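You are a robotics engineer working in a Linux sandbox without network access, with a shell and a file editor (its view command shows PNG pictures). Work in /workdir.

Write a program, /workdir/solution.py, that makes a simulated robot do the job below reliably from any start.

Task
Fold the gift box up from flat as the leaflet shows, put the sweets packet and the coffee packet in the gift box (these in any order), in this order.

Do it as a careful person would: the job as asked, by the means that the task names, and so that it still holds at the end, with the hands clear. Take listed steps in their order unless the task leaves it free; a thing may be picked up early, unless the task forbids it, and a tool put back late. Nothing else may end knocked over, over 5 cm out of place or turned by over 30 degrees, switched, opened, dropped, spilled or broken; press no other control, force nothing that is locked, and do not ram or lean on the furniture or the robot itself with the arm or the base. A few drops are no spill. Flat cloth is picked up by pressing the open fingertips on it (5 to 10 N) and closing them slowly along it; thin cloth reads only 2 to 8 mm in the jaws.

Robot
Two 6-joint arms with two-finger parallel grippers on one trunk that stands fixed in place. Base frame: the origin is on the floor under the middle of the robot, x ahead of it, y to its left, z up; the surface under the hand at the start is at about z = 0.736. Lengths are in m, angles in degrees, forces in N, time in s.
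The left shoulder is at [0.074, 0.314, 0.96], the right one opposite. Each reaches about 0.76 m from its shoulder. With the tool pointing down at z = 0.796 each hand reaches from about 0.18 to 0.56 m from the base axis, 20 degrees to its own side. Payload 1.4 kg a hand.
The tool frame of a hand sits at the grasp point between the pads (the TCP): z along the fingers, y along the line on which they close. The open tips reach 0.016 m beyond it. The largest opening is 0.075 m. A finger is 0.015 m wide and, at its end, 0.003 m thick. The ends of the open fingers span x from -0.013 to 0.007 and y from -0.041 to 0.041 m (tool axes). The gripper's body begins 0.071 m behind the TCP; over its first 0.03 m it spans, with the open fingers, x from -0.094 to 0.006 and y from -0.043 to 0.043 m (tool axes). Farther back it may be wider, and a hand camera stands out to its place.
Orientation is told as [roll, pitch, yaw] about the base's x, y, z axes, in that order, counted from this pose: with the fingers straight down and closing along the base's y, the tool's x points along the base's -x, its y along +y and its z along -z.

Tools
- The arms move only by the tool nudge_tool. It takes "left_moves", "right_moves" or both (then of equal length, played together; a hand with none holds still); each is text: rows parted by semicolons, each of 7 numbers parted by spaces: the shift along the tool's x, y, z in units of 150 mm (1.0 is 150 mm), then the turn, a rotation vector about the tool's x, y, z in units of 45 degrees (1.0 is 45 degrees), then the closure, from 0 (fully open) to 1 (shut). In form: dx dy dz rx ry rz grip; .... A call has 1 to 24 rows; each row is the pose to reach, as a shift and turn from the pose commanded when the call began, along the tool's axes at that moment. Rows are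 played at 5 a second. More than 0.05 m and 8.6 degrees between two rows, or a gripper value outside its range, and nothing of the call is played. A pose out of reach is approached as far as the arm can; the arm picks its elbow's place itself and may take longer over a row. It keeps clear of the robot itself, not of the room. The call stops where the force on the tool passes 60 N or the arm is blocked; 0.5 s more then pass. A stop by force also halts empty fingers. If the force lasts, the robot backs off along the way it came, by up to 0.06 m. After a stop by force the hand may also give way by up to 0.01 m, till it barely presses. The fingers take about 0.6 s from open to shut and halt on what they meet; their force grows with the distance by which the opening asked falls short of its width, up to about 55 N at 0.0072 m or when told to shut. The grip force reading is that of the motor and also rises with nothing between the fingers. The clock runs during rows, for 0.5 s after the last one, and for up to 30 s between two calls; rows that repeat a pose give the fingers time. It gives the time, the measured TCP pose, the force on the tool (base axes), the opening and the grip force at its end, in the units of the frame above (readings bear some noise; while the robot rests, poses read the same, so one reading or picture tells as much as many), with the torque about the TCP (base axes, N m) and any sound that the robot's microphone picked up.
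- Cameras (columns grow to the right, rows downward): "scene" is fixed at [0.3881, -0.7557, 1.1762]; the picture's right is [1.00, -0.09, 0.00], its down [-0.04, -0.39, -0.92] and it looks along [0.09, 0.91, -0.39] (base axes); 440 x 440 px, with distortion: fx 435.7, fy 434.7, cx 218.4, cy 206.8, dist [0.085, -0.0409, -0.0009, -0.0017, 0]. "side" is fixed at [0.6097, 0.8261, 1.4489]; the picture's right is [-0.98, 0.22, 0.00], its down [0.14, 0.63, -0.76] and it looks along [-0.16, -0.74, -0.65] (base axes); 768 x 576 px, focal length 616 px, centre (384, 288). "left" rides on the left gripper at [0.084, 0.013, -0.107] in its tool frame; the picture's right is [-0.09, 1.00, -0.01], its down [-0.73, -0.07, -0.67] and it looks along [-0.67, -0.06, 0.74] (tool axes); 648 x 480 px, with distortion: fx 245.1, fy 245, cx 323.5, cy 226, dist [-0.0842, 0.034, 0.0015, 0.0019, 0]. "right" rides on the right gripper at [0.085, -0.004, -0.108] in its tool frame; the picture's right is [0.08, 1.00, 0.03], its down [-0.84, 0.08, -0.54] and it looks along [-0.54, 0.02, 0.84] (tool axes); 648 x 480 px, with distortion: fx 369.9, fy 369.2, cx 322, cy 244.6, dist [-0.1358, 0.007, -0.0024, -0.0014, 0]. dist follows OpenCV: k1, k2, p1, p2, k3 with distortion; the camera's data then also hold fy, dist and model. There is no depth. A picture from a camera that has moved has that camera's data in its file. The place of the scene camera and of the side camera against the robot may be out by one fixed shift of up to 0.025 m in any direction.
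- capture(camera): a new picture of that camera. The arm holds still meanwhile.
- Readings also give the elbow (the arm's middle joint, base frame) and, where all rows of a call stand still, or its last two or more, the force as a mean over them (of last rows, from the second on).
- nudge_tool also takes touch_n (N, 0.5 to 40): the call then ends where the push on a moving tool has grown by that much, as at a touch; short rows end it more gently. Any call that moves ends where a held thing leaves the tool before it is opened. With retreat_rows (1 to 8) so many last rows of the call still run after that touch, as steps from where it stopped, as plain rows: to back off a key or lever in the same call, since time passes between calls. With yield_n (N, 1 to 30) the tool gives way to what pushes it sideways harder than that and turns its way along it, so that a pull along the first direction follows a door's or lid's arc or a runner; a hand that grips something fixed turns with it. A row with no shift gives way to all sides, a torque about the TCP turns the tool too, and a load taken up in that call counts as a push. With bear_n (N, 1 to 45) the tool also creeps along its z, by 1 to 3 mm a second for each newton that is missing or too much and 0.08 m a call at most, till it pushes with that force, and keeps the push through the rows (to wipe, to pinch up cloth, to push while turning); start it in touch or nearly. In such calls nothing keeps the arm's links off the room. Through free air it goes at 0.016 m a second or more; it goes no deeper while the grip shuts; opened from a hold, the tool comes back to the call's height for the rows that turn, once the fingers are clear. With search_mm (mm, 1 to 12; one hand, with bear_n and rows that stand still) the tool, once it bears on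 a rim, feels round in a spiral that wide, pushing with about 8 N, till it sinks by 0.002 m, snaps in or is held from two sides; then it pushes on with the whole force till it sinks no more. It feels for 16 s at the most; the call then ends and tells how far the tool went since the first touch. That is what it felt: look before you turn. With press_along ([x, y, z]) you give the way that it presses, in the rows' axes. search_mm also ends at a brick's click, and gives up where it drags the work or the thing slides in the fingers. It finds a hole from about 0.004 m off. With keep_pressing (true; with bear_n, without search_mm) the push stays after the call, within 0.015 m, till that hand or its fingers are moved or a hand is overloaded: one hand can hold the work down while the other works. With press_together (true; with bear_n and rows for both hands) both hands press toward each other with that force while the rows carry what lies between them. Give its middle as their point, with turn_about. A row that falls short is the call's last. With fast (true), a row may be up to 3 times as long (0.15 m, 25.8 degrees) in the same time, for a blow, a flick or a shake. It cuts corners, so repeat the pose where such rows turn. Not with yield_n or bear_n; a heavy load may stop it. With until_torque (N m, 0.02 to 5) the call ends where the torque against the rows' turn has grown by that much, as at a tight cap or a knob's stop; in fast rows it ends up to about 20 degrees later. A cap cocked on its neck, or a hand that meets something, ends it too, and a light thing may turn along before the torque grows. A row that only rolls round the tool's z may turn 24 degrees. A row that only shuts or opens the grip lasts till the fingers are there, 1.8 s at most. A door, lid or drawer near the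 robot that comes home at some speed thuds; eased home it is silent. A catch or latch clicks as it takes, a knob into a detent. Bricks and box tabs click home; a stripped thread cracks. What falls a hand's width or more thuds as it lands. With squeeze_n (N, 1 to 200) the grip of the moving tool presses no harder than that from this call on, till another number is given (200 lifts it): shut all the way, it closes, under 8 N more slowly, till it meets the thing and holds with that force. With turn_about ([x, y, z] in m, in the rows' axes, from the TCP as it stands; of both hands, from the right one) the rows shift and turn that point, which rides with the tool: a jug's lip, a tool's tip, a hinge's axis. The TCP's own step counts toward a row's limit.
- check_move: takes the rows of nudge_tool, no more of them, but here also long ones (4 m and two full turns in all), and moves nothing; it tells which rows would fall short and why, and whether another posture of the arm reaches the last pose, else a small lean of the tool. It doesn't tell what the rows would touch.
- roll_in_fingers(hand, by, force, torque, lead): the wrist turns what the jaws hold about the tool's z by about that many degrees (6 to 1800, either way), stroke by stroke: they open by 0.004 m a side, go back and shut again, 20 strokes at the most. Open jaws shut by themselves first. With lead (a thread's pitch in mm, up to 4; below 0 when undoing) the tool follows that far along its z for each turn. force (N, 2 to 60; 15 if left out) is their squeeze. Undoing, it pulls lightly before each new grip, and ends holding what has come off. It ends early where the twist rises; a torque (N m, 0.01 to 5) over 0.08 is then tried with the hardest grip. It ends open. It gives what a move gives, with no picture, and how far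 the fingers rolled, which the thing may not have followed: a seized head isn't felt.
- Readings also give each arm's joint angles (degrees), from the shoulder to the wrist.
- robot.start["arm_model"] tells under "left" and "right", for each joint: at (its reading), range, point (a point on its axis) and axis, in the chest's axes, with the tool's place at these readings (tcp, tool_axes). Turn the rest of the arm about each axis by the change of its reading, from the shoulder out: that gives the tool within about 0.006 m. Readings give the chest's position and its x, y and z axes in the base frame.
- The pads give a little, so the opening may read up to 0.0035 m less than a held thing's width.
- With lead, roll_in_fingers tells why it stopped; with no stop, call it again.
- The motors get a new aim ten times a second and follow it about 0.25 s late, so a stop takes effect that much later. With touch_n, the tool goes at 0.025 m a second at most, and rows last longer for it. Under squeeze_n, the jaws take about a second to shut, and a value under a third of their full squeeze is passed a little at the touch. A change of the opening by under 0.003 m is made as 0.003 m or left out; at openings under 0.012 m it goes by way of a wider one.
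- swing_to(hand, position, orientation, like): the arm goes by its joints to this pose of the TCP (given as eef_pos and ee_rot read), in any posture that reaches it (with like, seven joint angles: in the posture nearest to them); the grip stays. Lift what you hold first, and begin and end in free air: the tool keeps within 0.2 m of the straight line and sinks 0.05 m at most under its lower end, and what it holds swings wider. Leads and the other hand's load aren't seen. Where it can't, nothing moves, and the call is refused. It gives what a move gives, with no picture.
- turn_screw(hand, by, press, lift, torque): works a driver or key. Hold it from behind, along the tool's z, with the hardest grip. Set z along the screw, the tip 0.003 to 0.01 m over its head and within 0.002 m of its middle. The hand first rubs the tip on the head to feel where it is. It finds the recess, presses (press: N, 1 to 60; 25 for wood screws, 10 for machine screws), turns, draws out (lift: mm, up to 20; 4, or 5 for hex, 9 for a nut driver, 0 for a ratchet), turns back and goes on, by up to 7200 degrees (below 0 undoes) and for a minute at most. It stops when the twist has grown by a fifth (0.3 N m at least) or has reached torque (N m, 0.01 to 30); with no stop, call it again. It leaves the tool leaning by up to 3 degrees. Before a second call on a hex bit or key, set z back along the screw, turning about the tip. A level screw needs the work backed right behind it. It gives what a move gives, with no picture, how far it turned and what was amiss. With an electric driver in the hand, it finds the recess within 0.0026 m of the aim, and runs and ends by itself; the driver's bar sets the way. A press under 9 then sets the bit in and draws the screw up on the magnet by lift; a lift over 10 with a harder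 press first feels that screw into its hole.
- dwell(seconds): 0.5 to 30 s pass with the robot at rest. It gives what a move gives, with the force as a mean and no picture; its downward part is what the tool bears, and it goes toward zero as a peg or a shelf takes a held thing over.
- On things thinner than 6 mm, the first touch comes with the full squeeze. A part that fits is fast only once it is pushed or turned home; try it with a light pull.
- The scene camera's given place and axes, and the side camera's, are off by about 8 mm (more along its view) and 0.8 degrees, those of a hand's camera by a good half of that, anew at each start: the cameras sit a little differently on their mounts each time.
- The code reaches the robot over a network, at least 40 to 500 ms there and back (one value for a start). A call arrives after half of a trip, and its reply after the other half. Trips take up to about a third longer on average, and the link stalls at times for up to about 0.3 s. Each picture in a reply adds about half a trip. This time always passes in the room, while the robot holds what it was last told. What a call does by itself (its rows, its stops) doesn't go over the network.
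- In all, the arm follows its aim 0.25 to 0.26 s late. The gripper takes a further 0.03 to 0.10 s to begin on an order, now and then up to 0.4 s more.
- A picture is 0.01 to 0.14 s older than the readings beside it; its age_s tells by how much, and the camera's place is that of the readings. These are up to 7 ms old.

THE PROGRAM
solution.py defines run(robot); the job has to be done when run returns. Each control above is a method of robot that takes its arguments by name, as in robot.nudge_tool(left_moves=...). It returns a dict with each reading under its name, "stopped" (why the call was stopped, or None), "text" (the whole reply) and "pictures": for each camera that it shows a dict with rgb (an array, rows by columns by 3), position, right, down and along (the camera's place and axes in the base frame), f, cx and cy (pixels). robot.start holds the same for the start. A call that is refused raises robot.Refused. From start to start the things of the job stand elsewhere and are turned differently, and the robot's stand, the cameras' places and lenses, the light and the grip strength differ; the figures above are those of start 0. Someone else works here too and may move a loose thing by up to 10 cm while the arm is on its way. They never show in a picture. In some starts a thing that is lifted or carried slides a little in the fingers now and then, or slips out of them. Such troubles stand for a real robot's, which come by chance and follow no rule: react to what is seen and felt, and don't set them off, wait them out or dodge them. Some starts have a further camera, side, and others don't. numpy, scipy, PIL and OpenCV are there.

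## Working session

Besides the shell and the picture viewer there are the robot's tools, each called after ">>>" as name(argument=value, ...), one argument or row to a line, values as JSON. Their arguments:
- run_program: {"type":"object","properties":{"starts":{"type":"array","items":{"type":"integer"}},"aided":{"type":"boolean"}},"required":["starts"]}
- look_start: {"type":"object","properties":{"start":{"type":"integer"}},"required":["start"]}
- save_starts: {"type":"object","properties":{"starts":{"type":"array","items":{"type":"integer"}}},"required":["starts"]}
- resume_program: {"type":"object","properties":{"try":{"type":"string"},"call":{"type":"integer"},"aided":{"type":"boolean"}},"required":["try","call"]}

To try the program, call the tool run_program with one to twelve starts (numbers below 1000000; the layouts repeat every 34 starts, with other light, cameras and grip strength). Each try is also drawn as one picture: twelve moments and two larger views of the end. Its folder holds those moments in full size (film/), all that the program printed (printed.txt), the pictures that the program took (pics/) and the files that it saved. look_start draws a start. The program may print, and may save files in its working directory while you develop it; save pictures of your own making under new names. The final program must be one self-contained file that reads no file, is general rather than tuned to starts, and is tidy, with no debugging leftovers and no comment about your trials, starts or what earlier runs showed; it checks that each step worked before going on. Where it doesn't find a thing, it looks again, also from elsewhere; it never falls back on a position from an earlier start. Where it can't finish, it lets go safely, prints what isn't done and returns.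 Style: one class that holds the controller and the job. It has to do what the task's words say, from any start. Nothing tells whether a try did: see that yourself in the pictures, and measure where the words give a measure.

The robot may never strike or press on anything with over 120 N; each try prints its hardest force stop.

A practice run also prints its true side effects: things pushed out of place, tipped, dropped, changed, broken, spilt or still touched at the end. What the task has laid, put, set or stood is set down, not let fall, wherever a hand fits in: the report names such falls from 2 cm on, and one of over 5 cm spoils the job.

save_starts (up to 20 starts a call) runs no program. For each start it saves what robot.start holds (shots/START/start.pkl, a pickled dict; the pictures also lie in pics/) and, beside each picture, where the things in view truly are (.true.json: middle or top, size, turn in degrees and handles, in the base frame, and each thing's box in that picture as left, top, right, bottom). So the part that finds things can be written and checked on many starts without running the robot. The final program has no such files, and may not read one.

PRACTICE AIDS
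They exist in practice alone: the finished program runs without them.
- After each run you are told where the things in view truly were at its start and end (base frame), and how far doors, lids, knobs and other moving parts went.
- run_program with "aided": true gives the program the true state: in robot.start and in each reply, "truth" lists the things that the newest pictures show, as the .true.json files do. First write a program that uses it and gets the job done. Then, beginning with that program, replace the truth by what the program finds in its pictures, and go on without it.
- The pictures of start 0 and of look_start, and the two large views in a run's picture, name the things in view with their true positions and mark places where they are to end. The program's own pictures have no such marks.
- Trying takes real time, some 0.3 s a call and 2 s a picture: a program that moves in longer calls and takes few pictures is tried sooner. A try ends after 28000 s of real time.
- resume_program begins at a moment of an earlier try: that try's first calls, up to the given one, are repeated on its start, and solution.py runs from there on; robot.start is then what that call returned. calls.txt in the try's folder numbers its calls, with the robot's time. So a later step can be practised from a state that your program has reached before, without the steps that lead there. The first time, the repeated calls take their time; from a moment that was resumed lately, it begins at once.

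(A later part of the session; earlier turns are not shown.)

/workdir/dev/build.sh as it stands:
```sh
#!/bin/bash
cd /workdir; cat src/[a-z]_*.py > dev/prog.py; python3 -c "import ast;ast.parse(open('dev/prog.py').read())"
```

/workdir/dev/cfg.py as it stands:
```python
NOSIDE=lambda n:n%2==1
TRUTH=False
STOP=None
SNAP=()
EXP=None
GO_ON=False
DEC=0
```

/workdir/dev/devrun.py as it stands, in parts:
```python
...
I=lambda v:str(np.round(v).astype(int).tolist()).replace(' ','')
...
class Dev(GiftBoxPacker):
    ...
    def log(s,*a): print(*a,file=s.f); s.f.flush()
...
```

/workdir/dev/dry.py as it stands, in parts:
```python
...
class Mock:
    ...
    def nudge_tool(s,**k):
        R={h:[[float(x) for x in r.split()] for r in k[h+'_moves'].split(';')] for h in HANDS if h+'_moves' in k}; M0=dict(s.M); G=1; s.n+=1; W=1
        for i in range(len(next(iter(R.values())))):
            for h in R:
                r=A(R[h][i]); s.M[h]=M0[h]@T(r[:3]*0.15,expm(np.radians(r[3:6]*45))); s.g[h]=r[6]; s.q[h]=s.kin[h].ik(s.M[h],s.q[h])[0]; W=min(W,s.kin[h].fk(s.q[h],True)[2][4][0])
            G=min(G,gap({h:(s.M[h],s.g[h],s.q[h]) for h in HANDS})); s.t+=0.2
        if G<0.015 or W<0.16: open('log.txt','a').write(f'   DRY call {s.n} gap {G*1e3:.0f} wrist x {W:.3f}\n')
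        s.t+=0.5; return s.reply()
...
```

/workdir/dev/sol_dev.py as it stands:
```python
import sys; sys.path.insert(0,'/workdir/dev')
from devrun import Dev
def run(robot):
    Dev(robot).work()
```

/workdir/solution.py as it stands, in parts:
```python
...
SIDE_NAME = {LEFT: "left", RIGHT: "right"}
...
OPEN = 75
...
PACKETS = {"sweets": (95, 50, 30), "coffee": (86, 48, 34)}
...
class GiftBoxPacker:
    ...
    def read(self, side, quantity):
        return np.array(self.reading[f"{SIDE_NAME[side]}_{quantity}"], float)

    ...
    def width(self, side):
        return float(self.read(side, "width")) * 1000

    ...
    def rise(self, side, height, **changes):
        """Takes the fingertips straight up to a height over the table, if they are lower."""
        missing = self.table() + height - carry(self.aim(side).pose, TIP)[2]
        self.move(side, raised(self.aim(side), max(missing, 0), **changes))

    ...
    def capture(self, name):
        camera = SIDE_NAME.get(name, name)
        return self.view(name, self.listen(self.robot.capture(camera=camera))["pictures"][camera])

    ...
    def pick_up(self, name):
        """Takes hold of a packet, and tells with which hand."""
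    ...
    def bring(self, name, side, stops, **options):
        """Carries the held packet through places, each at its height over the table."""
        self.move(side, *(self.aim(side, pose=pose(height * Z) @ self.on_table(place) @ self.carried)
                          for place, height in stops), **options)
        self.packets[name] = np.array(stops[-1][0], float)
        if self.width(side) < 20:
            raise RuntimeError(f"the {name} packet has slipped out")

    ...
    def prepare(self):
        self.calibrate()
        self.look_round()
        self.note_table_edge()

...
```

View /workdir/runs/091_start97/film.png

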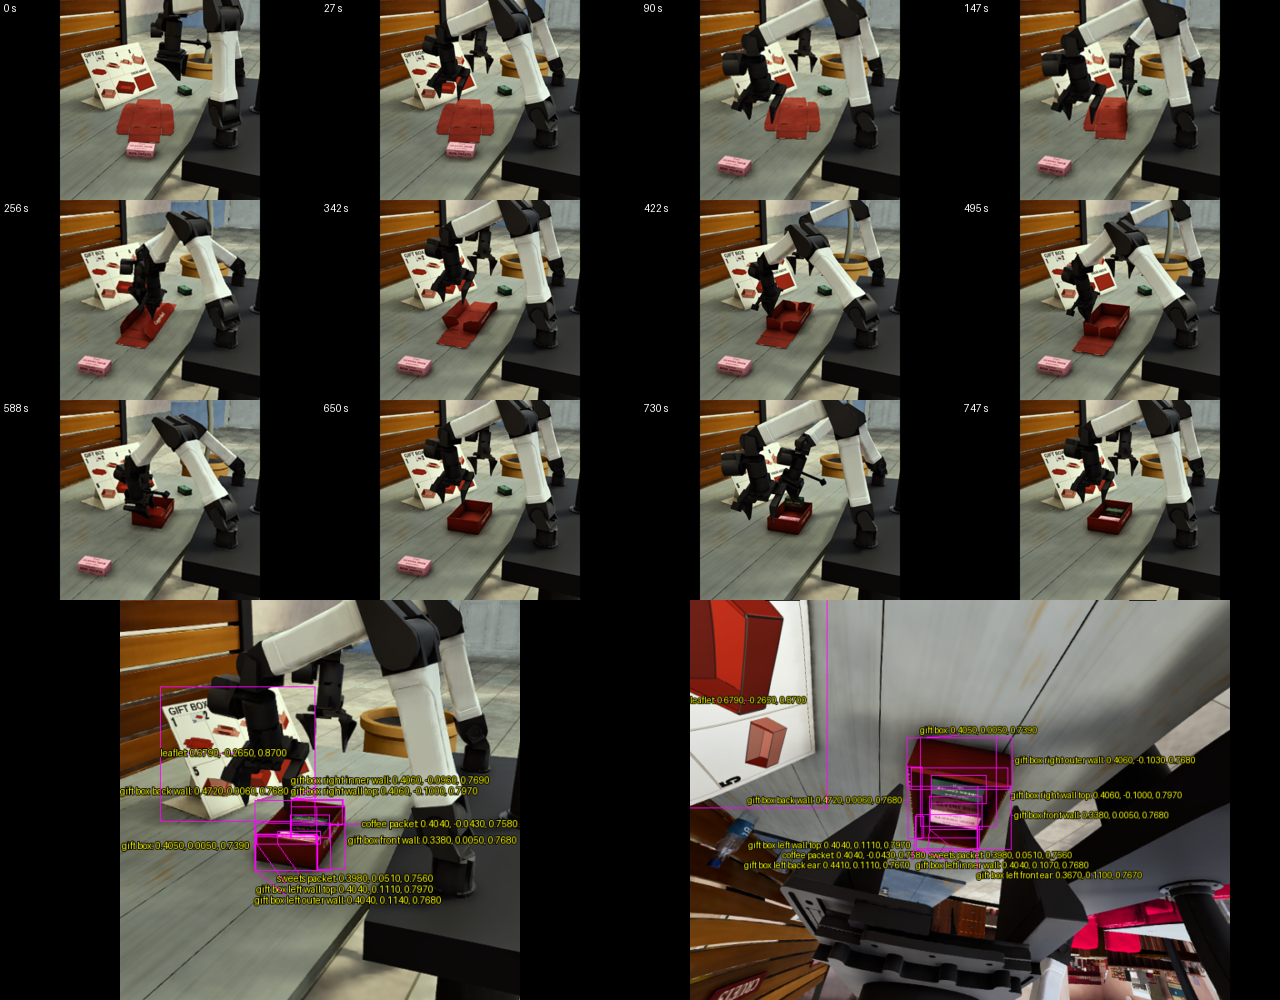

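```bash
cd /workdir && grep -h "gripped\|set down" runs/0[5-9]*/log.txt | cut -c1-200 | tail -60; cat dev/devrun.py
```

```text
  80[gripped] 556s m[0,0,0] W[90,89] L[90,90|90,91,88] R[90,90|90,91,88] |l [-4,369,8] lag[0,1,1] F[4,2,0] w46
  81[set down] 566s m[1,-1,0] W[90,89] L[90,90|90,91,88] R[90,90|90,91,88] |l [2,43,12] lag[-2,2,-4] F[0,1,6] w46
  86[gripped] 593s m[0,0,0] W[90,89] L[90,90|90,91,88] R[90,90|90,91,88] |r [-77,-433,10] lag[-2,1,-1] F[-5,2,2] w45
  87[set down] 597s m[0,0,0] W[90,89] L[90,90|90,91,88] R[90,90|90,91,88] |r [30,-366,9] lag[-4,0,-4] F[1,1,4] w45
  90[gripped] 616s m[0,0,0] W[90,89] L[90,90|90,91,88] R[90,90|90,91,88] |r [33,-364,10] lag[-2,-1,-1] F[-6,1,2] w45
  91[set down] 626s m[0,0,0] W[90,89] L[90,90|90,91,88] R[90,90|90,91,88] |r [0,-43,13] lag[-1,-2,-5] F[-1,-2,8] w45
  2[gripped] 47s m[0,0,0] W[0,0] |l [10,446,9] lag[0,-2,0] F[-4,-1,1] w45
  3[set down] 50s m[0,0,0] W[0,0] |l [51,504,8] lag[-1,0,-3] F[1,1,5] w45
  2[gripped] 41s m[0,0,0] W[0,0] |l [40,302,10] lag[-1,-1,-1] F[5,-1,0] w53
  3[set down] 46s m[0,0,0] W[0,0] |l [173,399,9] lag[4,1,-4] F[-3,0,9] w53
  82[gripped] 596s m[0,0,0] W[89,89] L[90,90|90,87,92] R[90,90|90,89,90] |l [17,368,11] lag[-1,-2,-2] F[1,0,3] w53
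  83[set down] 607s m[0,0,0] W[89,89] L[90,90|90,87,92] R[90,90|90,89,90] |l [-1,45,15] lag[1,0,-7] F[-2,4,7] w53
  88[gripped] 636s m[0,0,0] W[89,89] L[90,90|90,87,92] R[90,90|90,89,90] |r [126,-454,10] lag[0,0,-1] F[-2,0,3] w51
  89[set down] 649s m[0,0,0] W[89,89] L[90,90|90,87,92] R[90,90|90,89,90] |r [1,-45,13] lag[-1,0,-5] F[-2,-1,5] w51
  2[gripped] 42s m[0,0,0] W[0,0] |l [-223,160,10] lag[-4,1,-1] F[1,1,4] w52
  3[set down] 47s m[0,0,0] W[0,0] |l [-265,290,10] lag[-1,0,-5] F[-1,0,7] w52
  80[gripped] 562s m[0,0,0] W[90,89] L[90,90|90,87,92] R[90,90|90,90,89] |l [39,372,10] lag[-3,-1,-1] F[5,1,-2] w52
  81[set down] 573s m[0,0,0] W[90,89] L[90,90|90,87,92] R[90,90|90,90,89] |l [-1,46,15] lag[1,-1,-7] F[0,0,8] w52
  86[gripped] 600s m[0,0,0] W[90,89] L[90,90|90,87,92] R[90,90|90,90,89] |r [31,-431,10] lag[0,2,-1] F[2,0,5] w46
  87[set down] 611s m[0,0,0] W[90,89] L[90,90|90,87,92] R[90,90|90,90,89] |r [0,-45,13] lag[0,0,-5] F[-2,-1,6] w46
  2[gripped] 47s m[0,0,0] W[0,0] |r [158,-423,12] lag[0,0,-3] F[-11,2,1] w50
  3[set down] 54s m[0,0,0] W[0,0] |r [-3,-451,12] lag[2,1,-7] F[-1,1,11] w50
  87[gripped] 604s m[0,0,0] W[90,89] L[90,90|90,92,87] R[90,90|90,86,94] |l [-36,377,8] lag[0,1,1] F[4,2,-4] w54
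  88[set down] 616s m[0,0,0] W[90,89] L[90,90|90,92,87] R[90,90|90,86,94] |l [-1,46,12] lag[1,-1,-4] F[0,1,5] w54
  93[gripped] 644s m[0,0,0] W[90,89] L[90,90|90,92,87] R[90,90|90,86,94] |r [16,-366,11] lag[-1,3,-2] F[-5,2,2] w50
  94[set down] 654s m[0,0,0] W[90,89] L[90,90|90,92,87] R[90,90|90,86,94] |r [3,-44,16] lag[-3,-1,-8] F[-1,-1,7] w50
  2[gripped] 54s m[0,0,0] W[0,0] |l [-80,334,11] lag[-2,0,-2] F[-3,0,4] w52
  3[set down] 60s m[0,0,0] W[0,0] |l [-314,396,10] lag[2,0,-5] F[-4,-1,10] w52
  7[gripped] 109s m[-16,15,-6] W[0,0] |r [111,-151,8] lag[2,0,1] F[-9,2,1] w45
  8[set down] 114s m[-36,30,-16] W[0,0] |r [88,-221,7] lag[4,0,-2] F[0,0,6] w45
  87[gripped] 663s m[0,0,0] W[89,89] L[90,90|90,88,91] R[90,90|90,86,94] |l [64,373,11] lag[-4,-1,-2] F[2,0,4] w52
  88[set down] 675s m[1,0,0] W[89,89] L[90,90|90,88,91] R[90,90|90,86,94] |l [3,43,15] lag[-3,2,-7] F[-1,-1,5] w52
  93[gripped] 704s m[0,0,0] W[89,89] L[90,90|90,88,91] R[90,90|90,86,94] |r [56,-361,10] lag[0,0,-1] F[-4,2,1] w44
  94[set down] 715s m[0,0,0] W[89,89] L[90,90|90,88,91] R[90,90|90,86,94] |r [-2,-45,12] lag[2,0,-4] F[-1,-1,5] w44
  2[gripped] 40s m[0,0,0] W[0,0] |l [-208,342,9] lag[-1,-1,0] F[1,-1,4] w50 g9
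  3[set down] 46s m[0,0,0] W[0,0] |l [-194,471,10] lag[1,-2,-5] F[0,0,6] w50 g10
  2[gripped] 55s m[0,0,0] W[0,0] |l [209,220,9] lag[-1,-1,0] F[0,0,3] w48 g14
  3[set down] 59s m[0,0,0] W[0,0] |l [222,216,9] lag[0,0,-4] F[-3,-2,9] w48 g14
  6[gripped] 85s m[0,0,0] W[0,0] |r [-246,-234,11] lag[-3,0,-2] F[1,0,2] w44 g12
  7[set down] 89s m[0,0,0] W[0,0] |r [-351,-246,11] lag[-1,0,-6] F[-2,2,9] w44 g12
  2[gripped] 55s m[0,0,0] W[0,0] |l [-261,256,10] lag[-3,0,-1] F[1,0,3] w47 g10
  3[set down] 60s m[0,0,0] W[0,0] |l [-67,314,8] lag[-6,1,-3] F[1,0,2] w47 g10
  6[gripped] 88s m[0,0,0] W[0,0] |r [167,-361,12] lag[-5,2,-3] F[-6,0,2] w50 g9
  7[set down] 92s m[0,0,0] W[0,0] |r [128,-395,12] lag[-2,1,-7] F[1,1,7] w50 g9
  2[gripped] 46s m[0,0,0] W[0,0] |l [12,444,10] lag[-2,0,-1] F[-5,-2,1] w46 g14
  3[set down] 50s m[0,0,0] W[0,0] |l [51,504,9] lag[-1,0,-4] F[-2,1,5] w46 g14
  2[gripped] 55s m[0,0,0] W[0,0] |l [209,220,9] lag[-1,0,0] F[0,0,2] w48 g14
  3[set down] 59s m[0,0,0] W[0,0] |l [221,215,9] lag[1,0,-4] F[-3,0,7] w48 g14
  6[gripped] 85s m[0,0,0] W[0,0] |r [-249,-233,8] lag[0,1,1] F[4,1,-1] w44 g12
  7[set down] 90s m[0,0,0] W[0,0] |r [-351,-245,9] lag[-1,-1,-4] F[0,0,7] w44 g12
  2[gripped] 54s m[0,0,0] W[0,0] |l [-261,257,9] lag[-2,0,0] F[2,0,5] w47 g10
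  3[set down] 59s m[0,0,0] W[0,0] |l [-68,315,9] lag[-4,-1,-4] F[0,0,2] w46 g10
  6[gripped] 87s m[0,0,0] W[0,0] |r [164,-361,12] lag[-3,1,-3] F[-4,0,1] w50 g10
  7[set down] 91s m[0,0,0] W[0,0] |r [127,-393,11] lag[-1,-2,-6] F[0,0,7] w50 g9
  2[gripped] 42s m[0,0,0] W[0,0] |l [-29,289,11] lag[-1,1,-2] F[0,-1,4] w46 g12
  3[set down] 48s m[0,0,0] W[0,0] |l [-256,452,10] lag[-5,-1,-5] F[-1,0,8] w46 g12
  2[gripped] 47s m[0,0,0] W[0,0] |l [10,446,9] lag[0,-2,0] F[-5,-2,0] w45 g15
  3[set down] 50s m[0,0,0] W[0,0] |l [50,506,8] lag[0,-2,-3] F[0,1,5] w45 g14
  2[gripped] 39s m[0,0,0] W[0,0] |l [71,350,10] lag[-3,0,-1] F[0,-1,3] w46 g12
  3[set down] 43s m[0,0,0] W[0,0] |l [100,467,9] lag[-5,0,-4] F[-1,0,6] w46 g12
"""logging / resuming subclass"""
import sys,os,pickle,copy,time,glob,importlib,traceback,builtins
sys.path.insert(0,'/workdir/dev')
import prog
from prog import *
import cfg
I=lambda v:str(np.round(v).astype(int).tolist()).replace(' ','')
ORDER=[('wall',-1),('wall',1)]+[c for s in SIDES for c in(('ear',-1,s),('ear',1,s),('outer',s),('top',s),('inner',s))]
def fmt(a):
    g=lambda i,j:','.join('-' if a.get(c) is None else f'{a[c]:.{cfg.DEC if c[0] in ("outer","top","inner") and a[c]>30 else 0}f}' for c in ORDER[i:j]).replace('-0','0')
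    return f"W[{g(0,2)}] L[{g(2,4)}|{g(4,7)}] R[{g(7,9)}|{g(9,12)}]".replace('|0,0,0','').replace(' L[0,0]','').replace(' R[0,0]','')
class Spy:
    def __init__(s,robot,dev): s._r=robot; s._d=dev; s.start=robot.start; s.Refused=robot.Refused
    def __getattr__(s,n):
        def f(**k):
            r=getattr(s._r,n)(**k); s._d.heard(r); return r
        return f
class Dev(GiftBoxPacker):
    def __init__(s,robot):
        s.f=open('log.txt','a'); s.th={}; s.names={}; s.fresh=set(); s.stage=0; s.nlook=0; s.t0=time.time(); s.states=[]
        prog.print=lambda *a:s.log('PRINT',*a)
        if robot.start['time']>0.05:
            S=pickle.load(open('/workdir/tmp/state.pkl','rb')); s.carried=None; s.slips=dict.fromkeys(SIDES,0); s.__dict__.update(S); s.robot=Spy(robot,s); s.views=[]; s.log('resumed',S['reading']['time'],robot.start['time'])
        else:
            super().__init__(Spy(robot,s))
        n=int(os.getcwd().rsplit('start',1)[1]) if 'start' in os.getcwd() else 0
        if cfg.NOSIDE(n): s.fixed_cameras=['scene']
        s.log('cams',s.fixed_cameras); s.heard(robot.start)
    def log(s,*a): print(*a,file=s.f); s.f.flush()
    def heard(s,r):
        if 'truth' in r:
            s.fresh={t['name'] for t in r['truth']}; s.th.update({t['name']:t for t in r['truth']})
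        for l in r['text'].split('\n'):
            if not l.startswith(('left_','right_','chest','time','left joints','right joints','taken','stops so far')): s.log('   !!',l[:200])
    def true_place(s):
        t=s.th['gift box']; y0=s.place()[2]; y=t['yaw']-90; a,c='gift box left outer wall','gift box right outer wall'
        if a in s.fresh and c in s.fresh:
            d=np.array(s.th[a]['pivot'])-s.th[c]['pivot']; y=np.degrees(np.arctan2(d[1],d[0]))-90
        return np.array([t['centre'][0]*1e3,t['centre'][1]*1e3,(y-y0+90)%180-90+y0])
    def true_angles(s):
        B=inverse(s.on_table(s.true_place())); o={}
        for n,t in s.th.items():
            if 'now' not in t: continue
            if n in s.fresh:
                x,y=(int(v) for v in np.sign(carry(B,np.array(t['pivot'])*1e3)[:2]))
                s.names[n]=('ear',x,y) if 'ear' in n else ('outer',y) if 'outer' in n else ('top',y) if 'top' in n else ('inner',y) if 'inner' in n else ('wall',x)
            if n in s.names: o[s.names[n]]=t['now']
        return o
    def note(s,tag,side):
        if tag in('tilt','pre'):
            force,torque=(s.read(side,n)@s.read_pose(side)[:3,:3] for n in('force','wrist_torque'))
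            wall=np.sign(carry(inverse(s.on_table(s.place()))@s.tool(side),TIP)[0])
            tag+=f" c{side*wall*(1000*torque-np.cross(TIP,force))[0]/min(force[2],-10):.0f}"
        s.keep(tag,False); o=f"  {len(s.states)-1}[{tag}] {s.reading['time']:.0f}s "; B=s.on_table(s.place())
        if 'gift box' in s.th: o+=f"m{I(s.true_place()+s.err-s.place())}"+(f" tilt{s.th['gift box']['tilt']}" if s.th['gift box']['tilt'] else '')+' '+fmt(s.true_angles())
        s.log(o+f" |{SIDE_NAME[side][0]} {I(carry(inverse(B)@s.tool(side),s.arms[side].point))} lag{I(s.lag(side))} F{I(s.read(side,'force'))} w{s.width(side):.0f} g{s.read(side,'grasp_force'):.0f}")
        if tag in cfg.SNAP: s.robot.capture(camera=s.fixed_cameras[-1])
    def view(s,name,picture):
        v=super().view(name,picture); v.pic={**picture,'rgb':cv2.imencode('.png',picture['rgb'])[1]}
        v.arm=copy.deepcopy(s.arms.get(name)); return v
    def snapshot(s):
        d={k:v for k,v in vars(s).items() if k not in('robot','f','views','states','t0')}; d['reading']={k:v for k,v in s.reading.items() if k!='pictures'}; return copy.deepcopy(d)
    def record(s,kind,views,args,snap):
        s.nlook+=1; pickle.dump(dict(kind=kind,snap=snap,args=args,pics=[(v.name,v.pic,v.arm) for v in views]),open(f'look{s.nlook:03d}.pkl','wb'))
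    def locate_box(s,*a,**k):
        s.record('box',s.views,(a,k),s.snapshot()); q=super().locate_box(*a,**k); o=f"look{s.nlook} {s.reading['time']:.0f}s q{q:.2f} {I(s.place())} {fmt({c:s.angle(*c) for c in ORDER})}"
        if 'gift box' in s.th:
            s.err=s.place()-s.true_place(); T=s.true_angles(); o+=f" err{I(s.err)} z{s.table()-s.th['gift box']['foot_top_z'][0]*1e3:.0f}"
            if max([abs(s.angle(*c)-v) for c,v in T.items()]+[0])>4: o+=' TRUE '+fmt(T)
            if cfg.TRUTH:
                for c,v in T.items(): s.state[SLOT[c]]=v
                q=1
        s.log(o); return q
    def perr(s,name):
        t=s.th.get(name+' packet')
        if not t: return ''
        d=s.packets[name]-[t['centre'][0]*1e3,t['centre'][1]*1e3,t['yaw']]; d[2]=(d[2]+90)%180-90; return f'err{I(d)}'+(f" tilt{t['tilt']}" if t['tilt'] else '')
    def locate_packet(s,name,views,*a):
        s.record('packet',views,(name,a),s.snapshot()); o=super().locate_packet(name,views,*a); s.scores=getattr(s,'scores',[])[-1:]+[round(o[1]/len(views),2)]; return o
    def find_packet(s,name): super().find_packet(name); s.log(f'find{s.nlook}',name,I(s.packets[name]),s.scores,s.perr(name))
    def look_under_hand(s,name,side):
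        o=super().look_under_hand(name,side); s.log(f'under{s.nlook}',name,I(s.packets[name]),s.scores[-1],s.perr(name)); return o
    def note_table_edge(s): super().note_table_edge(); s.log('edge',round(s.table_edge),'offsets',*[s.offsets(h).round(1) for h in SIDES],*[I(s.state[SLOT['mount',h]][:3]) for h in SIDES])
    def keep(s,goal,say=True):
        f=open('states.pkl','ab'); pickle.dump(s.snapshot(),f); f.close(); s.states.append(goal)
        if say: s.log(f'== {len(s.states)-1} {goal}')
    def achieve(s,goal,done,action,*a):
        def act():
            s.keep(goal)
            if s.states.count(goal)>(16 if 'rais' in goal else 4): raise KeyError('dev limit')
            action()
        return super().achieve(goal,done,act,*a)
    def work(s):
        names=['prepare','make_room','raise_walls','fold_ears','fold_ends','pack_packets']
        try:
            if cfg.EXP:
                import exp; getattr(exp,cfg.EXP)(s)
                if not cfg.GO_ON: return
            while s.stage<len(names):
                getattr(s,names[s.stage])(); s.stage+=1
                if names[s.stage-1]==cfg.STOP: s.keep('end'); break
            s.log('DONE')
        except RuntimeError as e: s.log('GAVE UP',e); s.let_go()
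        except KeyError as e: s.log('GAVE UP',e)
        except Exception: s.log(traceback.format_exc()[-900:])
        s.log(f"time {s.reading['time']:.0f} real {time.time()-s.t0:.0f} cpu {time.process_time():.0f}")
```

```bash
cd /workdir && cat > tmp/grip_test.py <<'EOF'
def run(robot):
    r=robot.start
    print(r['right_width'],r['right_grasp_force'],r['right_eef_pos'])
    for i in range(8):
        r=robot.nudge_tool(right_moves="0 0 0 0 0 0 1;0 0 0 0 0 0 1;0 0 0 0 0 0 1",squeeze_n=SQ)
        print(r['time'],r['right_width'],r['right_grasp_force'],r['stopped'],[l for l in r['text'].split('\n') if not l.startswith(('left','right','chest','time'))])
EOF
(echo "SQ=12"; cat tmp/grip_test.py) > solution.py
```

```text
(no output)
```

>>> resume_program(
  try="091_start97",
  call=394,
)

```text
start 97: the program ran to its end; ended at 729 s after 8 calls; force stops 0; side effects: gift sweets broken; gift coffee broken; gift coffee is still touched; picture: runs/092_start97/film.png
truly, at the start (base frame, m): gift box middle [0.439, -0.029, 0.739], turned -73.0 degrees; sweets packet middle [0.351, 0.266, 0.753], turned 11.0 degrees; gift box inside top [0.443, -0.028, 0.74], turned -73.0 degrees; coffee packet middle [0.348, -0.41, 0.755], turned -43.0 degrees; gift box right front ear middle [0.389, -0.186, 0.739], turned to 0.0 degrees (shut 90.0, open 0.0); gift box right outer wall middle [0.48, -0.16, 0.739], turned to 0.0 degrees (shut 90.0, open 0.0); gift box front wall middle [0.348, -0.058, 0.739], turned to 0.0 degrees (shut 90.0, open 0.0); gift box right wall top middle [0.49, -0.191, 0.739], turned to 0.0 degrees (shut 90.0, open 0.0); gift box right inner wall middle [0.499, -0.222, 0.739], turned to 0.0 degrees (shut 90.0, open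 0.0); gift box left front ear middle [0.309, 0.071, 0.739], turned to 0.0 degrees (shut 90.0, open 0.0); gift box left wall top middle [0.388, 0.133, 0.739], turned to 0.0 degrees (shut 90.0, open 0.0); gift box left outer wall middle [0.398, 0.102, 0.739], turned to 0.0 degrees (shut 90.0, open 0.0); gift box left inner wall middle [0.379, 0.163, 0.739], turned to 0.0 degrees (shut 90.0, open 0.0); gift box right back ear middle [0.569, -0.129, 0.739], turned to 0.0 degrees (shut 90.0, open 0.0); gift box back wall middle [0.53, -0.001, 0.739], turned to 0.0 degrees (shut 90.0, open 0.0); gift box left back ear middle [0.489, 0.128, 0.739], turned to 0.0 degrees (shut 90.0, open 0.0)
truly, at the end (base frame, m): gift box middle [0.405, 0.005, 0.739], turned -89.0 degrees; sweets packet middle [0.398, 0.051, 0.756], turned 1.0 degrees; gift box inside top [0.409, 0.005, 0.74], turned -89.0 degrees; coffee packet middle [0.351, -0.407, 0.755], turned -44.0 degrees; gift box left wall top middle [0.404, 0.111, 0.797], turned to 94.7 degrees (shut 90.0, open 0.0); gift box left outer wall middle [0.404, 0.114, 0.768], turned to 89.5 degrees (shut 90.0, open 0.0); gift box left front ear middle [0.367, 0.11, 0.767], turned to 89.6 degrees (shut 90.0, open 0.0); gift box left inner wall middle [0.404, 0.107, 0.768], turned to 84.6 degrees (shut 90.0, open 0.0); gift box left back ear middle [0.441, 0.111, 0.767], turned to 89.6 degrees (shut 90.0, open 0.0); gift box right front ear middle [0.369, -0.1, 0.767], turned to 89.6 degrees (shut 90.0, open 0.0); gift box right outer wall middle [0.406, -0.103, 0.768], turned to 89.5 degrees (shut 90.0, open 0.0); gift box right wall top middle [0.406, -0.1, 0.797], turned to 85.1 degrees (shut 90.0, open 0.0); gift box right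 inner wall middle [0.406, -0.096, 0.769], turned to 94.2 degrees (shut 90.0, open 0.0); gift box right back ear middle [0.443, -0.099, 0.767], turned to 89.6 degrees (shut 90.0, open 0.0); leaflet middle [0.679, -0.265, 0.87], turned -109.0 degrees; gift box front wall middle [0.338, 0.005, 0.768], turned to 89.4 degrees (shut 90.0, open 0.0)
truly, parts that move: gift box right front ear turns from 90 (shut) to 0 (open) degrees: 0 at the start, -27.8 to 151.9 on the way, 89.6 at the end; gift box right outer wall turns from 90 (shut) to 0 (open) degrees: 0 at the start, 0 to 90.4 on the way, 89.5 at the end; gift box front wall turns from 90 (shut) to 0 (open) degrees: 0 at the start, 0 to 148.6 on the way, 89.4 at the end; gift box right wall top turns from 90 (shut) to 0 (open) degrees: 0 at the start, 0 to 97.1 on the way, 85.1 at the end; gift box right inner wall turns from 90 (shut) to 0 (open) degrees: 0 at the start, 0 to 106.7 on the way, 94.2 at the end; gift box left front ear turns from 90 (shut) to 0 (open) degrees: 0 at the start, -27.8 to 145.7 on the way, 89.6 at the end; gift box left wall top turns from 90 (shut) to 0 (open) degrees: 0 at the start, 0 to 98.5 on the way, 94.7 at the end; gift box left outer wall turns from 90 (shut) to 0 (open) degrees: 0 at the start, 0 to 90.4 on the way, 89.5 at the end
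0.0745 0.0 [0.3489, -0.4115, 0.7639]
718.1 0.0412 15.0 None ['heard: crack']
720.1 0.0374 7.8 None []
721.6 0.0374 8.3 None []
723.0 0.0374 7.9 None []
724.5 0.0374 8.2 None []
726.0 0.0374 8.3 None []
727.4 0.0374 7.9 None []
728.9 0.0374 8.0 None []
```

```bash
cd /workdir && cat > tmp/grip_test.py <<'EOF'
def run(robot):
    r=robot.start
    print(r[H+'_width'],r[H+'_grasp_force'],r[H+'_eef_pos'])
    for sq in SQ:
        r=robot.nudge_tool(**{H+'_moves':"0 0 0 0 0 0 1;0 0 0 0 0 0 1;0 0 0 0 0 0 1"},squeeze_n=sq)
        print(sq,r['time'],r[H+'_width'],r[H+'_grasp_force'],r['stopped'],[l for l in r['text'].split('\n') if not l.startswith(('left','right','chest','time'))])
        if 'crack' in r['text']: break
EOF
(echo "H='right';SQ=[3,3,3,3,4,5,6,7,8,9,10,11,12,13,14,15,16,18,20,22,25,30]"; cat tmp/grip_test.py) > solution.py; grep -h "crack" runs/*/log.txt | sort | uniq -c
```

```text
      1 == 1 cracks
      2 == 2 cracks
```

>>> resume_program(
  try="091_start97",
  call=394,
)

```text
start 97: the program ran to its end; ended at 731 s after 10 calls; force stops 0; side effects: gift sweets broken; gift coffee broken; gift coffee is still touched; picture: runs/093_start97/film.png
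truly, at the start (base frame, m): gift box middle [0.439, -0.029, 0.739], turned -73.0 degrees; sweets packet middle [0.351, 0.266, 0.753], turned 11.0 degrees; gift box inside top [0.443, -0.028, 0.74], turned -73.0 degrees; coffee packet middle [0.348, -0.41, 0.755], turned -43.0 degrees; gift box right front ear middle [0.389, -0.186, 0.739], turned to 0.0 degrees (shut 90.0, open 0.0); gift box right outer wall middle [0.48, -0.16, 0.739], turned to 0.0 degrees (shut 90.0, open 0.0); gift box front wall middle [0.348, -0.058, 0.739], turned to 0.0 degrees (shut 90.0, open 0.0); gift box right wall top middle [0.49, -0.191, 0.739], turned to 0.0 degrees (shut 90.0, open 0.0); gift box right inner wall middle [0.499, -0.222, 0.739], turned to 0.0 degrees (shut 90.0, open 0.0); gift box left front ear middle [0.309, 0.071, 0.739], turned to 0.0 degrees (shut 90.0, open 0.0); gift box left wall top middle [0.388, 0.133, 0.739], turned to 0.0 degrees (shut 90.0, open 0.0); gift box left outer wall middle [0.398, 0.102, 0.739], turned to 0.0 degrees (shut 90.0, open 0.0); gift box left inner wall middle [0.379, 0.163, 0.739], turned to 0.0 degrees (shut 90.0, open 0.0); gift box right back ear middle [0.569, -0.129, 0.739], turned to 0.0 degrees (shut 90.0, open 0.0); gift box back wall middle [0.53, -0.001, 0.739], turned to 0.0 degrees (shut 90.0, open 0.0); gift box left back ear middle [0.489, 0.128, 0.739], turned to 0.0 degrees (shut 90.0, open 0.0)
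truly, at the end (base frame, m): gift box middle [0.405, 0.005, 0.739], turned -89.0 degrees; sweets packet middle [0.398, 0.051, 0.756], turned 1.0 degrees; gift box inside top [0.409, 0.005, 0.74], turned -89.0 degrees; coffee packet middle [0.351, -0.407, 0.755], turned -44.0 degrees; gift box left wall top middle [0.404, 0.111, 0.797], turned to 94.7 degrees (shut 90.0, open 0.0); gift box left outer wall middle [0.404, 0.114, 0.768], turned to 89.5 degrees (shut 90.0, open 0.0); gift box right wall top middle [0.406, -0.1, 0.797], turned to 85.1 degrees (shut 90.0, open 0.0); gift box right inner wall middle [0.406, -0.096, 0.769], turned to 94.2 degrees (shut 90.0, open 0.0); leaflet middle [0.679, -0.265, 0.87], turned -109.0 degrees; gift box front wall middle [0.338, 0.005, 0.768], turned to 89.4 degrees (shut 90.0, open 0.0); gift box back wall middle [0.472, 0.006, 0.768], turned to 89.4 degrees (shut 90.0, open 0.0)
truly, parts that move: gift box right front ear turns from 90 (shut) to 0 (open) degrees: 0 at the start, 0 to 0 on the way, 0 at the end; gift box right outer wall turns from 90 (shut) to 0 (open) degrees: 0 at the start, 0 to 0 on the way, 0 at the end; gift box front wall turns from 90 (shut) to 0 (open) degrees: 0 at the start, 0 to 89.4 on the way, 89.4 at the end; gift box right wall top turns from 90 (shut) to 0 (open) degrees: 0 at the start, 0 to 85.1 on the way, 85.1 at the end; gift box right inner wall turns from 90 (shut) to 0 (open) degrees: 0 at the start, 0 to 94.2 on the way, 94.2 at the end; gift box left front ear turns from 90 (shut) to 0 (open) degrees: 0 at the start, 0 to 0 on the way, 0 at the end; gift box left wall top turns from 90 (shut) to 0 (open) degrees: 0 at the start, 0 to 94.7 on the way, 94.7 at the end; gift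 box left outer wall turns from 90 (shut) to 0 (open) degrees: 0 at the start, 0 to 89.5 on the way, 89.5 at the end
0.0745 0.0 [0.3489, -0.4115, 0.7639]
3 718.1 0.0445 4.8 None []
3 719.6 0.0445 5.1 None []
3 721.1 0.0445 5.1 None []
3 722.5 0.0445 5.2 None []
4 724.0 0.0445 5.1 None []
5 725.4 0.0445 5.0 None []
6 726.9 0.0445 5.3 None []
7 728.3 0.0445 4.7 None []
8 729.8 0.0445 5.0 None []
9 731.2 0.0409 6.6 None ['heard: crack']
```

```bash
cd /workdir && cat > tmp/grip_test.py <<'EOF'
def run(robot):
    r=robot.start
    for sq in SQ:
        o=[]
        for i in range(2):
            r=robot.nudge_tool(**{H+'_moves':"0 0 0 0 0 0 1;0 0 0 0 0 0 1;0 0 0 0 0 0 1"},squeeze_n=sq)
            o+=[r['time'],r[H+'_width'],r[H+'_grasp_force'],'crack' in r['text']]
        print(sq,*o)
        if True in o[3::4]: break
        r=robot.nudge_tool(**{H+'_moves':"0 0 0 0 0 0 0;0 0 0 0 0 0 0;0 0 0 0 0 0 0"})
EOF
(echo "H='right';SQ=[1,2,3,4,4,5,5,6,6,7,7,7.9,7.9,8.1,8.1,9,9,10,10,11,11,12,12]"; cat tmp/grip_test.py) > solution.py
```

```text
(no output)
```

>>> resume_program(
  try="091_start97",
  call=394,
)

```text
start 97: the program ran to its end; ended at 754 s after 17 calls; force stops 0; side effects: gift sweets broken; gift coffee broken; gift coffee is still touched; picture: runs/094_start97/film.png
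truly, at the start (base frame, m): gift box middle [0.439, -0.029, 0.739], turned -73.0 degrees; sweets packet middle [0.351, 0.266, 0.753], turned 11.0 degrees; gift box inside top [0.443, -0.028, 0.74], turned -73.0 degrees; coffee packet middle [0.348, -0.41, 0.755], turned -43.0 degrees; gift box right front ear middle [0.389, -0.186, 0.739], turned to 0.0 degrees (shut 90.0, open 0.0); gift box right outer wall middle [0.48, -0.16, 0.739], turned to 0.0 degrees (shut 90.0, open 0.0); gift box front wall middle [0.348, -0.058, 0.739], turned to 0.0 degrees (shut 90.0, open 0.0); gift box right wall top middle [0.49, -0.191, 0.739], turned to 0.0 degrees (shut 90.0, open 0.0); gift box right inner wall middle [0.499, -0.222, 0.739], turned to 0.0 degrees (shut 90.0, open 0.0); gift box left front ear middle [0.309, 0.071, 0.739], turned to 0.0 degrees (shut 90.0, open 0.0); gift box left wall top middle [0.388, 0.133, 0.739], turned to 0.0 degrees (shut 90.0, open 0.0); gift box left outer wall middle [0.398, 0.102, 0.739], turned to 0.0 degrees (shut 90.0, open 0.0); gift box left inner wall middle [0.379, 0.163, 0.739], turned to 0.0 degrees (shut 90.0, open 0.0); gift box right back ear middle [0.569, -0.129, 0.739], turned to 0.0 degrees (shut 90.0, open 0.0); gift box back wall middle [0.53, -0.001, 0.739], turned to 0.0 degrees (shut 90.0, open 0.0); gift box left back ear middle [0.489, 0.128, 0.739], turned to 0.0 degrees (shut 90.0, open 0.0)
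truly, at the end (base frame, m): gift box middle [0.405, 0.005, 0.739], turned -89.0 degrees; sweets packet middle [0.398, 0.051, 0.756], turned 1.0 degrees; gift box inside top [0.409, 0.005, 0.74], turned -89.0 degrees; coffee packet middle [0.35, -0.407, 0.755], turned -44.0 degrees; gift box left wall top middle [0.404, 0.111, 0.797], turned to 94.7 degrees (shut 90.0, open 0.0); gift box left outer wall middle [0.404, 0.114, 0.768], turned to 89.5 degrees (shut 90.0, open 0.0); gift box right wall top middle [0.406, -0.1, 0.797], turned to 85.1 degrees (shut 90.0, open 0.0); gift box right inner wall middle [0.406, -0.096, 0.769], turned to 94.2 degrees (shut 90.0, open 0.0); leaflet middle [0.679, -0.265, 0.87], turned -109.0 degrees; gift box front wall middle [0.338, 0.005, 0.768], turned to 89.4 degrees (shut 90.0, open 0.0); gift box back wall middle [0.472, 0.006, 0.768], turned to 89.4 degrees (shut 90.0, open 0.0)
truly, parts that move: gift box right front ear turns from 90 (shut) to 0 (open) degrees: 0 at the start, 0 to 0 on the way, 0 at the end; gift box right outer wall turns from 90 (shut) to 0 (open) degrees: 0 at the start, 0 to 0 on the way, 0 at the end; gift box front wall turns from 90 (shut) to 0 (open) degrees: 0 at the start, 0 to 89.4 on the way, 89.4 at the end; gift box right wall top turns from 90 (shut) to 0 (open) degrees: 0 at the start, 0 to 85.1 on the way, 85.1 at the end; gift box right inner wall turns from 90 (shut) to 0 (open) degrees: 0 at the start, 0 to 94.2 on the way, 94.2 at the end; gift box left front ear turns from 90 (shut) to 0 (open) degrees: 0 at the start, 0 to 0 on the way, 0 at the end; gift box left wall top turns from 90 (shut) to 0 (open) degrees: 0 at the start, 0 to 94.7 on the way, 94.7 at the end; gift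 box left outer wall turns from 90 (shut) to 0 (open) degrees: 0 at the start, 0 to 89.5 on the way, 89.5 at the end
1 718.1 0.0445 4.8 False 719.6 0.0445 5.1 False
2 725.2 0.0451 2.4 False 726.6 0.0451 2.3 False
3 731.5 0.0422 6.4 False 733.0 0.0422 5.7 False
4 738.1 0.0426 3.2 False 739.5 0.0426 3.5 False
4 744.9 0.0424 4.4 False 746.4 0.0424 4.3 False
5 752.1 0.0418 6.1 True 753.6 0.0418 6.2 False
```

```bash
cd /workdir && cat > tmp/grip_test2.py <<'EOF'
def run(robot):
    def go(w,n=3,**k):
        return robot.nudge_tool(**{H+'_moves':";".join([f"0 0 0 0 0 0 {1-w/75:.4f}"]*n)},**k)
    w=48
    while w>36:
        r0=go(w+5,squeeze_n=200)
        r=go(w)
        print(round(w,1),r0[H+'_width'],r[H+'_width'],r[H+'_grasp_force'],'crack' in r['text'],r[H+'_force'],[(t['centre'],t.get('size'),t['yaw']) for t in r.get('truth',[]) if 'coffee' in t['name']])
        if 'crack' in r['text']: break
        w-=0.4
    r=go(75)
    r=robot.capture(camera=H)
    print([t for t in r.get('truth',[]) if 'coffee' in t['name']])
EOF
(echo "H='right'"; cat tmp/grip_test2.py) > solution.py
```

```text
(no output)
```

>>> resume_program(
  try="091_start97",
  call=394,
  aided=true,
)

```text
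start 97: the program ran to its end; ended at 739 s after 16 calls; force stops 0; side effects: gift sweets broken; gift coffee broken; picture: runs/095_start97/film.png
truly, at the start (base frame, m): gift box middle [0.439, -0.029, 0.739], turned -73.0 degrees; sweets packet middle [0.351, 0.266, 0.753], turned 11.0 degrees; gift box inside top [0.443, -0.028, 0.74], turned -73.0 degrees; coffee packet middle [0.348, -0.41, 0.755], turned -43.0 degrees; gift box right front ear middle [0.389, -0.186, 0.739], turned to 0.0 degrees (shut 90.0, open 0.0); gift box right outer wall middle [0.48, -0.16, 0.739], turned to 0.0 degrees (shut 90.0, open 0.0); gift box front wall middle [0.348, -0.058, 0.739], turned to 0.0 degrees (shut 90.0, open 0.0); gift box right wall top middle [0.49, -0.191, 0.739], turned to 0.0 degrees (shut 90.0, open 0.0); gift box right inner wall middle [0.499, -0.222, 0.739], turned to 0.0 degrees (shut 90.0, open 0.0); gift box left front ear middle [0.309, 0.071, 0.739], turned to 0.0 degrees (shut 90.0, open 0.0); gift box left wall top middle [0.388, 0.133, 0.739], turned to 0.0 degrees (shut 90.0, open 0.0); gift box left outer wall middle [0.398, 0.102, 0.739], turned to 0.0 degrees (shut 90.0, open 0.0); gift box left inner wall middle [0.379, 0.163, 0.739], turned to 0.0 degrees (shut 90.0, open 0.0); gift box right back ear middle [0.569, -0.129, 0.739], turned to 0.0 degrees (shut 90.0, open 0.0); gift box back wall middle [0.53, -0.001, 0.739], turned to 0.0 degrees (shut 90.0, open 0.0); gift box left back ear middle [0.489, 0.128, 0.739], turned to 0.0 degrees (shut 90.0, open 0.0)
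truly, at the end (base frame, m): gift box middle [0.405, 0.005, 0.739], turned -89.0 degrees; sweets packet middle [0.398, 0.051, 0.756], turned 1.0 degrees; gift box inside top [0.409, 0.005, 0.74], turned -89.0 degrees; coffee packet middle [0.351, -0.407, 0.755], turned -44.0 degrees; gift box left wall top middle [0.404, 0.111, 0.797], turned to 94.7 degrees (shut 90.0, open 0.0); gift box left outer wall middle [0.404, 0.114, 0.768], turned to 89.5 degrees (shut 90.0, open 0.0); gift box right wall top middle [0.406, -0.1, 0.797], turned to 85.1 degrees (shut 90.0, open 0.0); gift box right inner wall middle [0.406, -0.096, 0.769], turned to 94.2 degrees (shut 90.0, open 0.0); leaflet middle [0.679, -0.265, 0.87], turned -109.0 degrees; gift box front wall middle [0.338, 0.005, 0.768], turned to 89.4 degrees (shut 90.0, open 0.0); gift box back wall middle [0.472, 0.006, 0.768], turned to 89.4 degrees (shut 90.0, open 0.0)
truly, parts that move: gift box right front ear turns from 90 (shut) to 0 (open) degrees: 0 at the start, 0 to 0 on the way, 0 at the end; gift box right outer wall turns from 90 (shut) to 0 (open) degrees: 0 at the start, 0 to 0 on the way, 0 at the end; gift box front wall turns from 90 (shut) to 0 (open) degrees: 0 at the start, 0 to 89.4 on the way, 89.4 at the end; gift box right wall top turns from 90 (shut) to 0 (open) degrees: 0 at the start, 0 to 85.1 on the way, 85.1 at the end; gift box right inner wall turns from 90 (shut) to 0 (open) degrees: 0 at the start, 0 to 94.2 on the way, 94.2 at the end; gift box left front ear turns from 90 (shut) to 0 (open) degrees: 0 at the start, 0 to 0 on the way, 0 at the end; gift box left wall top turns from 90 (shut) to 0 (open) degrees: 0 at the start, 0 to 94.7 on the way, 94.7 at the end; gift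 box left outer wall turns from 90 (shut) to 0 (open) degrees: 0 at the start, 0 to 89.5 on the way, 89.5 at the end
48 0.0525 0.0477 0.0 False [0.0, 1.1, 3.3] [([0.35, -0.408, 0.755], [0.082, 0.046, 0.036], -44.0)]
47.6 0.0525 0.0477 0.1 False [1.0, 1.5, 3.3] [([0.35, -0.408, 0.755], [0.082, 0.046, 0.036], -44.0)]
47.2 0.0525 0.0477 0.1 False [-0.9, 1.4, 2.9] [([0.35, -0.408, 0.755], [0.082, 0.046, 0.036], -44.0)]
46.8 0.0517 0.0466 0.1 False [0.5, 0.5, 3.2] [([0.35, -0.408, 0.755], [0.082, 0.046, 0.036], -44.0)]
46.4 0.0517 0.0466 0.1 False [0.9, 1.5, 3.6] [([0.35, -0.408, 0.755], [0.082, 0.046, 0.036], -44.0)]
46.0 0.0506 0.046 1.6 False [0.2, 2.0, 2.4] [([0.35, -0.408, 0.755], [0.082, 0.046, 0.036], -44.0)]
45.6 0.0508 0.0451 0.1 True [-1.4, 2.2, 3.1] [([0.351, -0.407, 0.755], [0.082, 0.046, 0.036], -44.0)]
[{'name': 'coffee packet', 'centre': [0.351, -0.407, 0.755], 'size': [0.082, 0.046, 0.036], 'yaw': -44.0, 'tilt': 0, 'foot_top_z': [0.737, 0.773]}]
```

```bash
cd /workdir && cat > tmp/grip_test.py <<'EOF'
def run(robot):
    def go(w,n=3,**k):
        r=robot.nudge_tool(**{H+'_moves':";".join([f"0 0 0 0 0 0 {1-w/75:.4f}"]*n)},**k)
        return r,'crack' in r['text']
    for sq in SQ:
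        r,c=go(0,squeeze_n=sq); r2,c2=go(0); r3,c3=go(OP)
        print(sq,r['time'],r[H+'_width'],r[H+'_grasp_force'],r2[H+'_width'],c,c2,c3,[t.get('size') for t in r3.get('truth',[]) if 'coffee' in t['name']])
        if c or c2 or c3: break
EOF
(echo "H='right';OP=75;SQ=[1,1,1,1,1,1,2,2,2,2,2,2,3,3,3,3,3,3]"; cat tmp/grip_test.py) > solution.py
```

```text
(no output)
```

>>> resume_program(
  try="091_start97",
  call=394,
  aided=true,
)

```text
start 97: the program ran to its end; ended at 833 s after 54 calls; force stops 0; side effects: gift sweets broken; picture: runs/096_start97/film.png
truly, at the start (base frame, m): gift box middle [0.439, -0.029, 0.739], turned -73.0 degrees; sweets packet middle [0.351, 0.266, 0.753], turned 11.0 degrees; gift box inside top [0.443, -0.028, 0.74], turned -73.0 degrees; coffee packet middle [0.348, -0.41, 0.755], turned -43.0 degrees; gift box right front ear middle [0.389, -0.186, 0.739], turned to 0.0 degrees (shut 90.0, open 0.0); gift box right outer wall middle [0.48, -0.16, 0.739], turned to 0.0 degrees (shut 90.0, open 0.0); gift box front wall middle [0.348, -0.058, 0.739], turned to 0.0 degrees (shut 90.0, open 0.0); gift box right wall top middle [0.49, -0.191, 0.739], turned to 0.0 degrees (shut 90.0, open 0.0); gift box right inner wall middle [0.499, -0.222, 0.739], turned to 0.0 degrees (shut 90.0, open 0.0); gift box left front ear middle [0.309, 0.071, 0.739], turned to 0.0 degrees (shut 90.0, open 0.0); gift box left wall top middle [0.388, 0.133, 0.739], turned to 0.0 degrees (shut 90.0, open 0.0); gift box left outer wall middle [0.398, 0.102, 0.739], turned to 0.0 degrees (shut 90.0, open 0.0); gift box left inner wall middle [0.379, 0.163, 0.739], turned to 0.0 degrees (shut 90.0, open 0.0);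 gift box right back ear middle [0.569, -0.129, 0.739], turned to 0.0 degrees (shut 90.0, open 0.0); gift box back wall middle [0.53, -0.001, 0.739], turned to 0.0 degrees (shut 90.0, open 0.0); gift box left back ear middle [0.489, 0.128, 0.739], turned to 0.0 degrees (shut 90.0, open 0.0)
truly, at the end (base frame, m): gift box middle [0.405, 0.005, 0.739], turned -89.0 degrees; sweets packet middle [0.398, 0.051, 0.756], turned 1.0 degrees; gift box inside top [0.409, 0.005, 0.74], turned -89.0 degrees; coffee packet middle [0.35, -0.408, 0.755], turned -44.0 degrees; gift box left wall top middle [0.404, 0.111, 0.797], turned to 94.7 degrees (shut 90.0, open 0.0); gift box left outer wall middle [0.404, 0.114, 0.768], turned to 89.5 degrees (shut 90.0, open 0.0); gift box right wall top middle [0.406, -0.1, 0.797], turned to 85.1 degrees (shut 90.0, open 0.0); gift box right inner wall middle [0.406, -0.096, 0.769], turned to 94.2 degrees (shut 90.0, open 0.0); leaflet middle [0.679, -0.265, 0.87], turned -109.0 degrees; gift box front wall middle [0.338, 0.005, 0.768], turned to 89.4 degrees (shut 90.0, open 0.0); gift box back wall middle [0.472, 0.006, 0.768], turned to 89.4 degrees (shut 90.0, open 0.0)
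truly, parts that move: gift box right front ear turns from 90 (shut) to 0 (open) degrees: 0 at the start, 0 to 0 on the way, 0 at the end; gift box right outer wall turns from 90 (shut) to 0 (open) degrees: 0 at the start, 0 to 0 on the way, 0 at the end; gift box front wall turns from 90 (shut) to 0 (open) degrees: 0 at the start, 0 to 89.4 on the way, 89.4 at the end; gift box right wall top turns from 90 (shut) to 0 (open) degrees: 0 at the start, 0 to 85.1 on the way, 85.1 at the end; gift box right inner wall turns from 90 (shut) to 0 (open) degrees: 0 at the start, 0 to 94.2 on the way, 94.2 at the end; gift box left front ear turns from 90 (shut) to 0 (open) degrees: 0 at the start, 0 to 0 on the way, 0 at the end; gift box left wall top turns from 90 (shut) to 0 (open) degrees: 0 at the start, 0 to 94.7 on the way, 94.7 at the end; gift box left outer wall turns from 90 (shut) to 0 (open) degrees: 0 at the start, 0 to 89.5 on the way, 89.5 at the end
1 718.1 0.0445 4.8 0.0445 False False False [[0.082, 0.046, 0.036]]
1 725.2 0.0451 2.6 0.0451 False False False [[0.082, 0.046, 0.036]]
1 731.5 0.0454 1.9 0.0454 False False False [[0.082, 0.046, 0.036]]
1 738.1 0.0454 1.5 0.0454 False False False [[0.082, 0.046, 0.036]]
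1 744.5 0.0454 1.9 0.0454 False False False [[0.082, 0.046, 0.036]]
1 751.0 0.0454 1.9 0.0454 False False False [[0.082, 0.046, 0.036]]
2 757.6 0.0454 2.0 0.0454 False False False [[0.082, 0.046, 0.036]]
2 764.0 0.0454 1.6 0.0454 False False False [[0.082, 0.046, 0.036]]
2 770.6 0.0454 1.7 0.0454 False False False [[0.082, 0.046, 0.036]]
2 777.0 0.0454 1.6 0.0454 False False False [[0.082, 0.046, 0.036]]
2 783.5 0.0454 1.3 0.0454 False False False [[0.082, 0.046, 0.036]]
2 789.9 0.0454 1.4 0.0454 False False False [[0.082, 0.046, 0.036]]
3 796.3 0.0424 6.0 0.0424 False False False [[0.082, 0.046, 0.036]]
3 803.0 0.0426 3.1 0.0426 False False False [[0.082, 0.046, 0.036]]
3 809.9 0.0424 4.7 0.0424 False False False [[0.082, 0.046, 0.036]]
3 816.7 0.0424 4.9 0.0424 False False False [[0.082, 0.046, 0.036]]
3 823.3 0.0426 2.8 0.0426 False False False [[0.082, 0.046, 0.036]]
3 830.0 0.0426 4.6 0.0426 False False False [[0.082, 0.046, 0.036]]
```

```bash
cd /workdir && cat >> dev/exp.py <<'EOF'

def crush(s):
    s.prepare()
    for name in PACKETS:
        grip=s.grip
        s.grip=lambda side,o,**k: grip(side,o,**({'squeeze_n':1} if k else {}))
        side=s.pick_up(name); del s.grip
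        H=SIDE_NAME[side]
        def go(w,n=3,**k):
            r=s.robot.nudge_tool(**{H+'_moves':";".join([f"0 0 0 0 0 0 {1-w/75:.4f}"]*n)},**k); s.reading=r
            return r,'crack' in r['text']
        def tr():
            s.robot.capture(camera=H); t=s.th[name+' packet']; return f"{I(np.array(t['centre'])*1e3)} tilt{t['tilt']} w{s.width(side):.1f} g{s.read(side,'grasp_force')}"
        s.log('size',s.th[name+' packet']['size'],tr())
        p=s.packets[name].copy()
        try:
            s.bring(name,side,[(p,18),(p+(0,side*40,0),18),(p,18)]); s.log('lifted',tr())
            s.bring(name,side,[(p,-2)],step=5,hold=1); s.log('down',tr())
        except RuntimeError as e: s.log('ERR',e)
        o=''
        for sq in [1,1,2,2,3,3,4,5,6,7,8,10,12,15,20,25,30,40,55]:
            r3,c3=go(75); r,c=go(0,squeeze_n=sq); r2,c2=go(0)
            o+=f" {sq}:{r2[H+'_width']*1e3:.1f}@{r2[H+'_grasp_force']:.0f}"+('!' if c or c2 or c3 else '')
            if c or c2 or c3: break
        s.log('RAMP',name,o)
        go(75); s.arms[side].opening=OPEN; s.carried=None; s.rise(side,90)
EOF
head -5 dev/exp.py; sed -i 's/^EXP=.*/EXP="crush"/; s/^NOSIDE=.*/NOSIDE=lambda n:False/' dev/cfg.py; dev/build.sh; cp dev/sol_dev.py solution.py
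```

```text
from prog import *
import cfg
def pry(s,side,wall,S=13,F=13,F0=0,top=29,tilt=2,p2=43,y=45,tag='',S2=None,dr=2,stop=14,p1=32,Fp=0,gap=0,dF=0,hold=3):
    A=lambda:s.true_angles()['wall',wall]
    M=lambda:f"m{(s.true_place()+s.err-s.place())[0]:.0f}"
```

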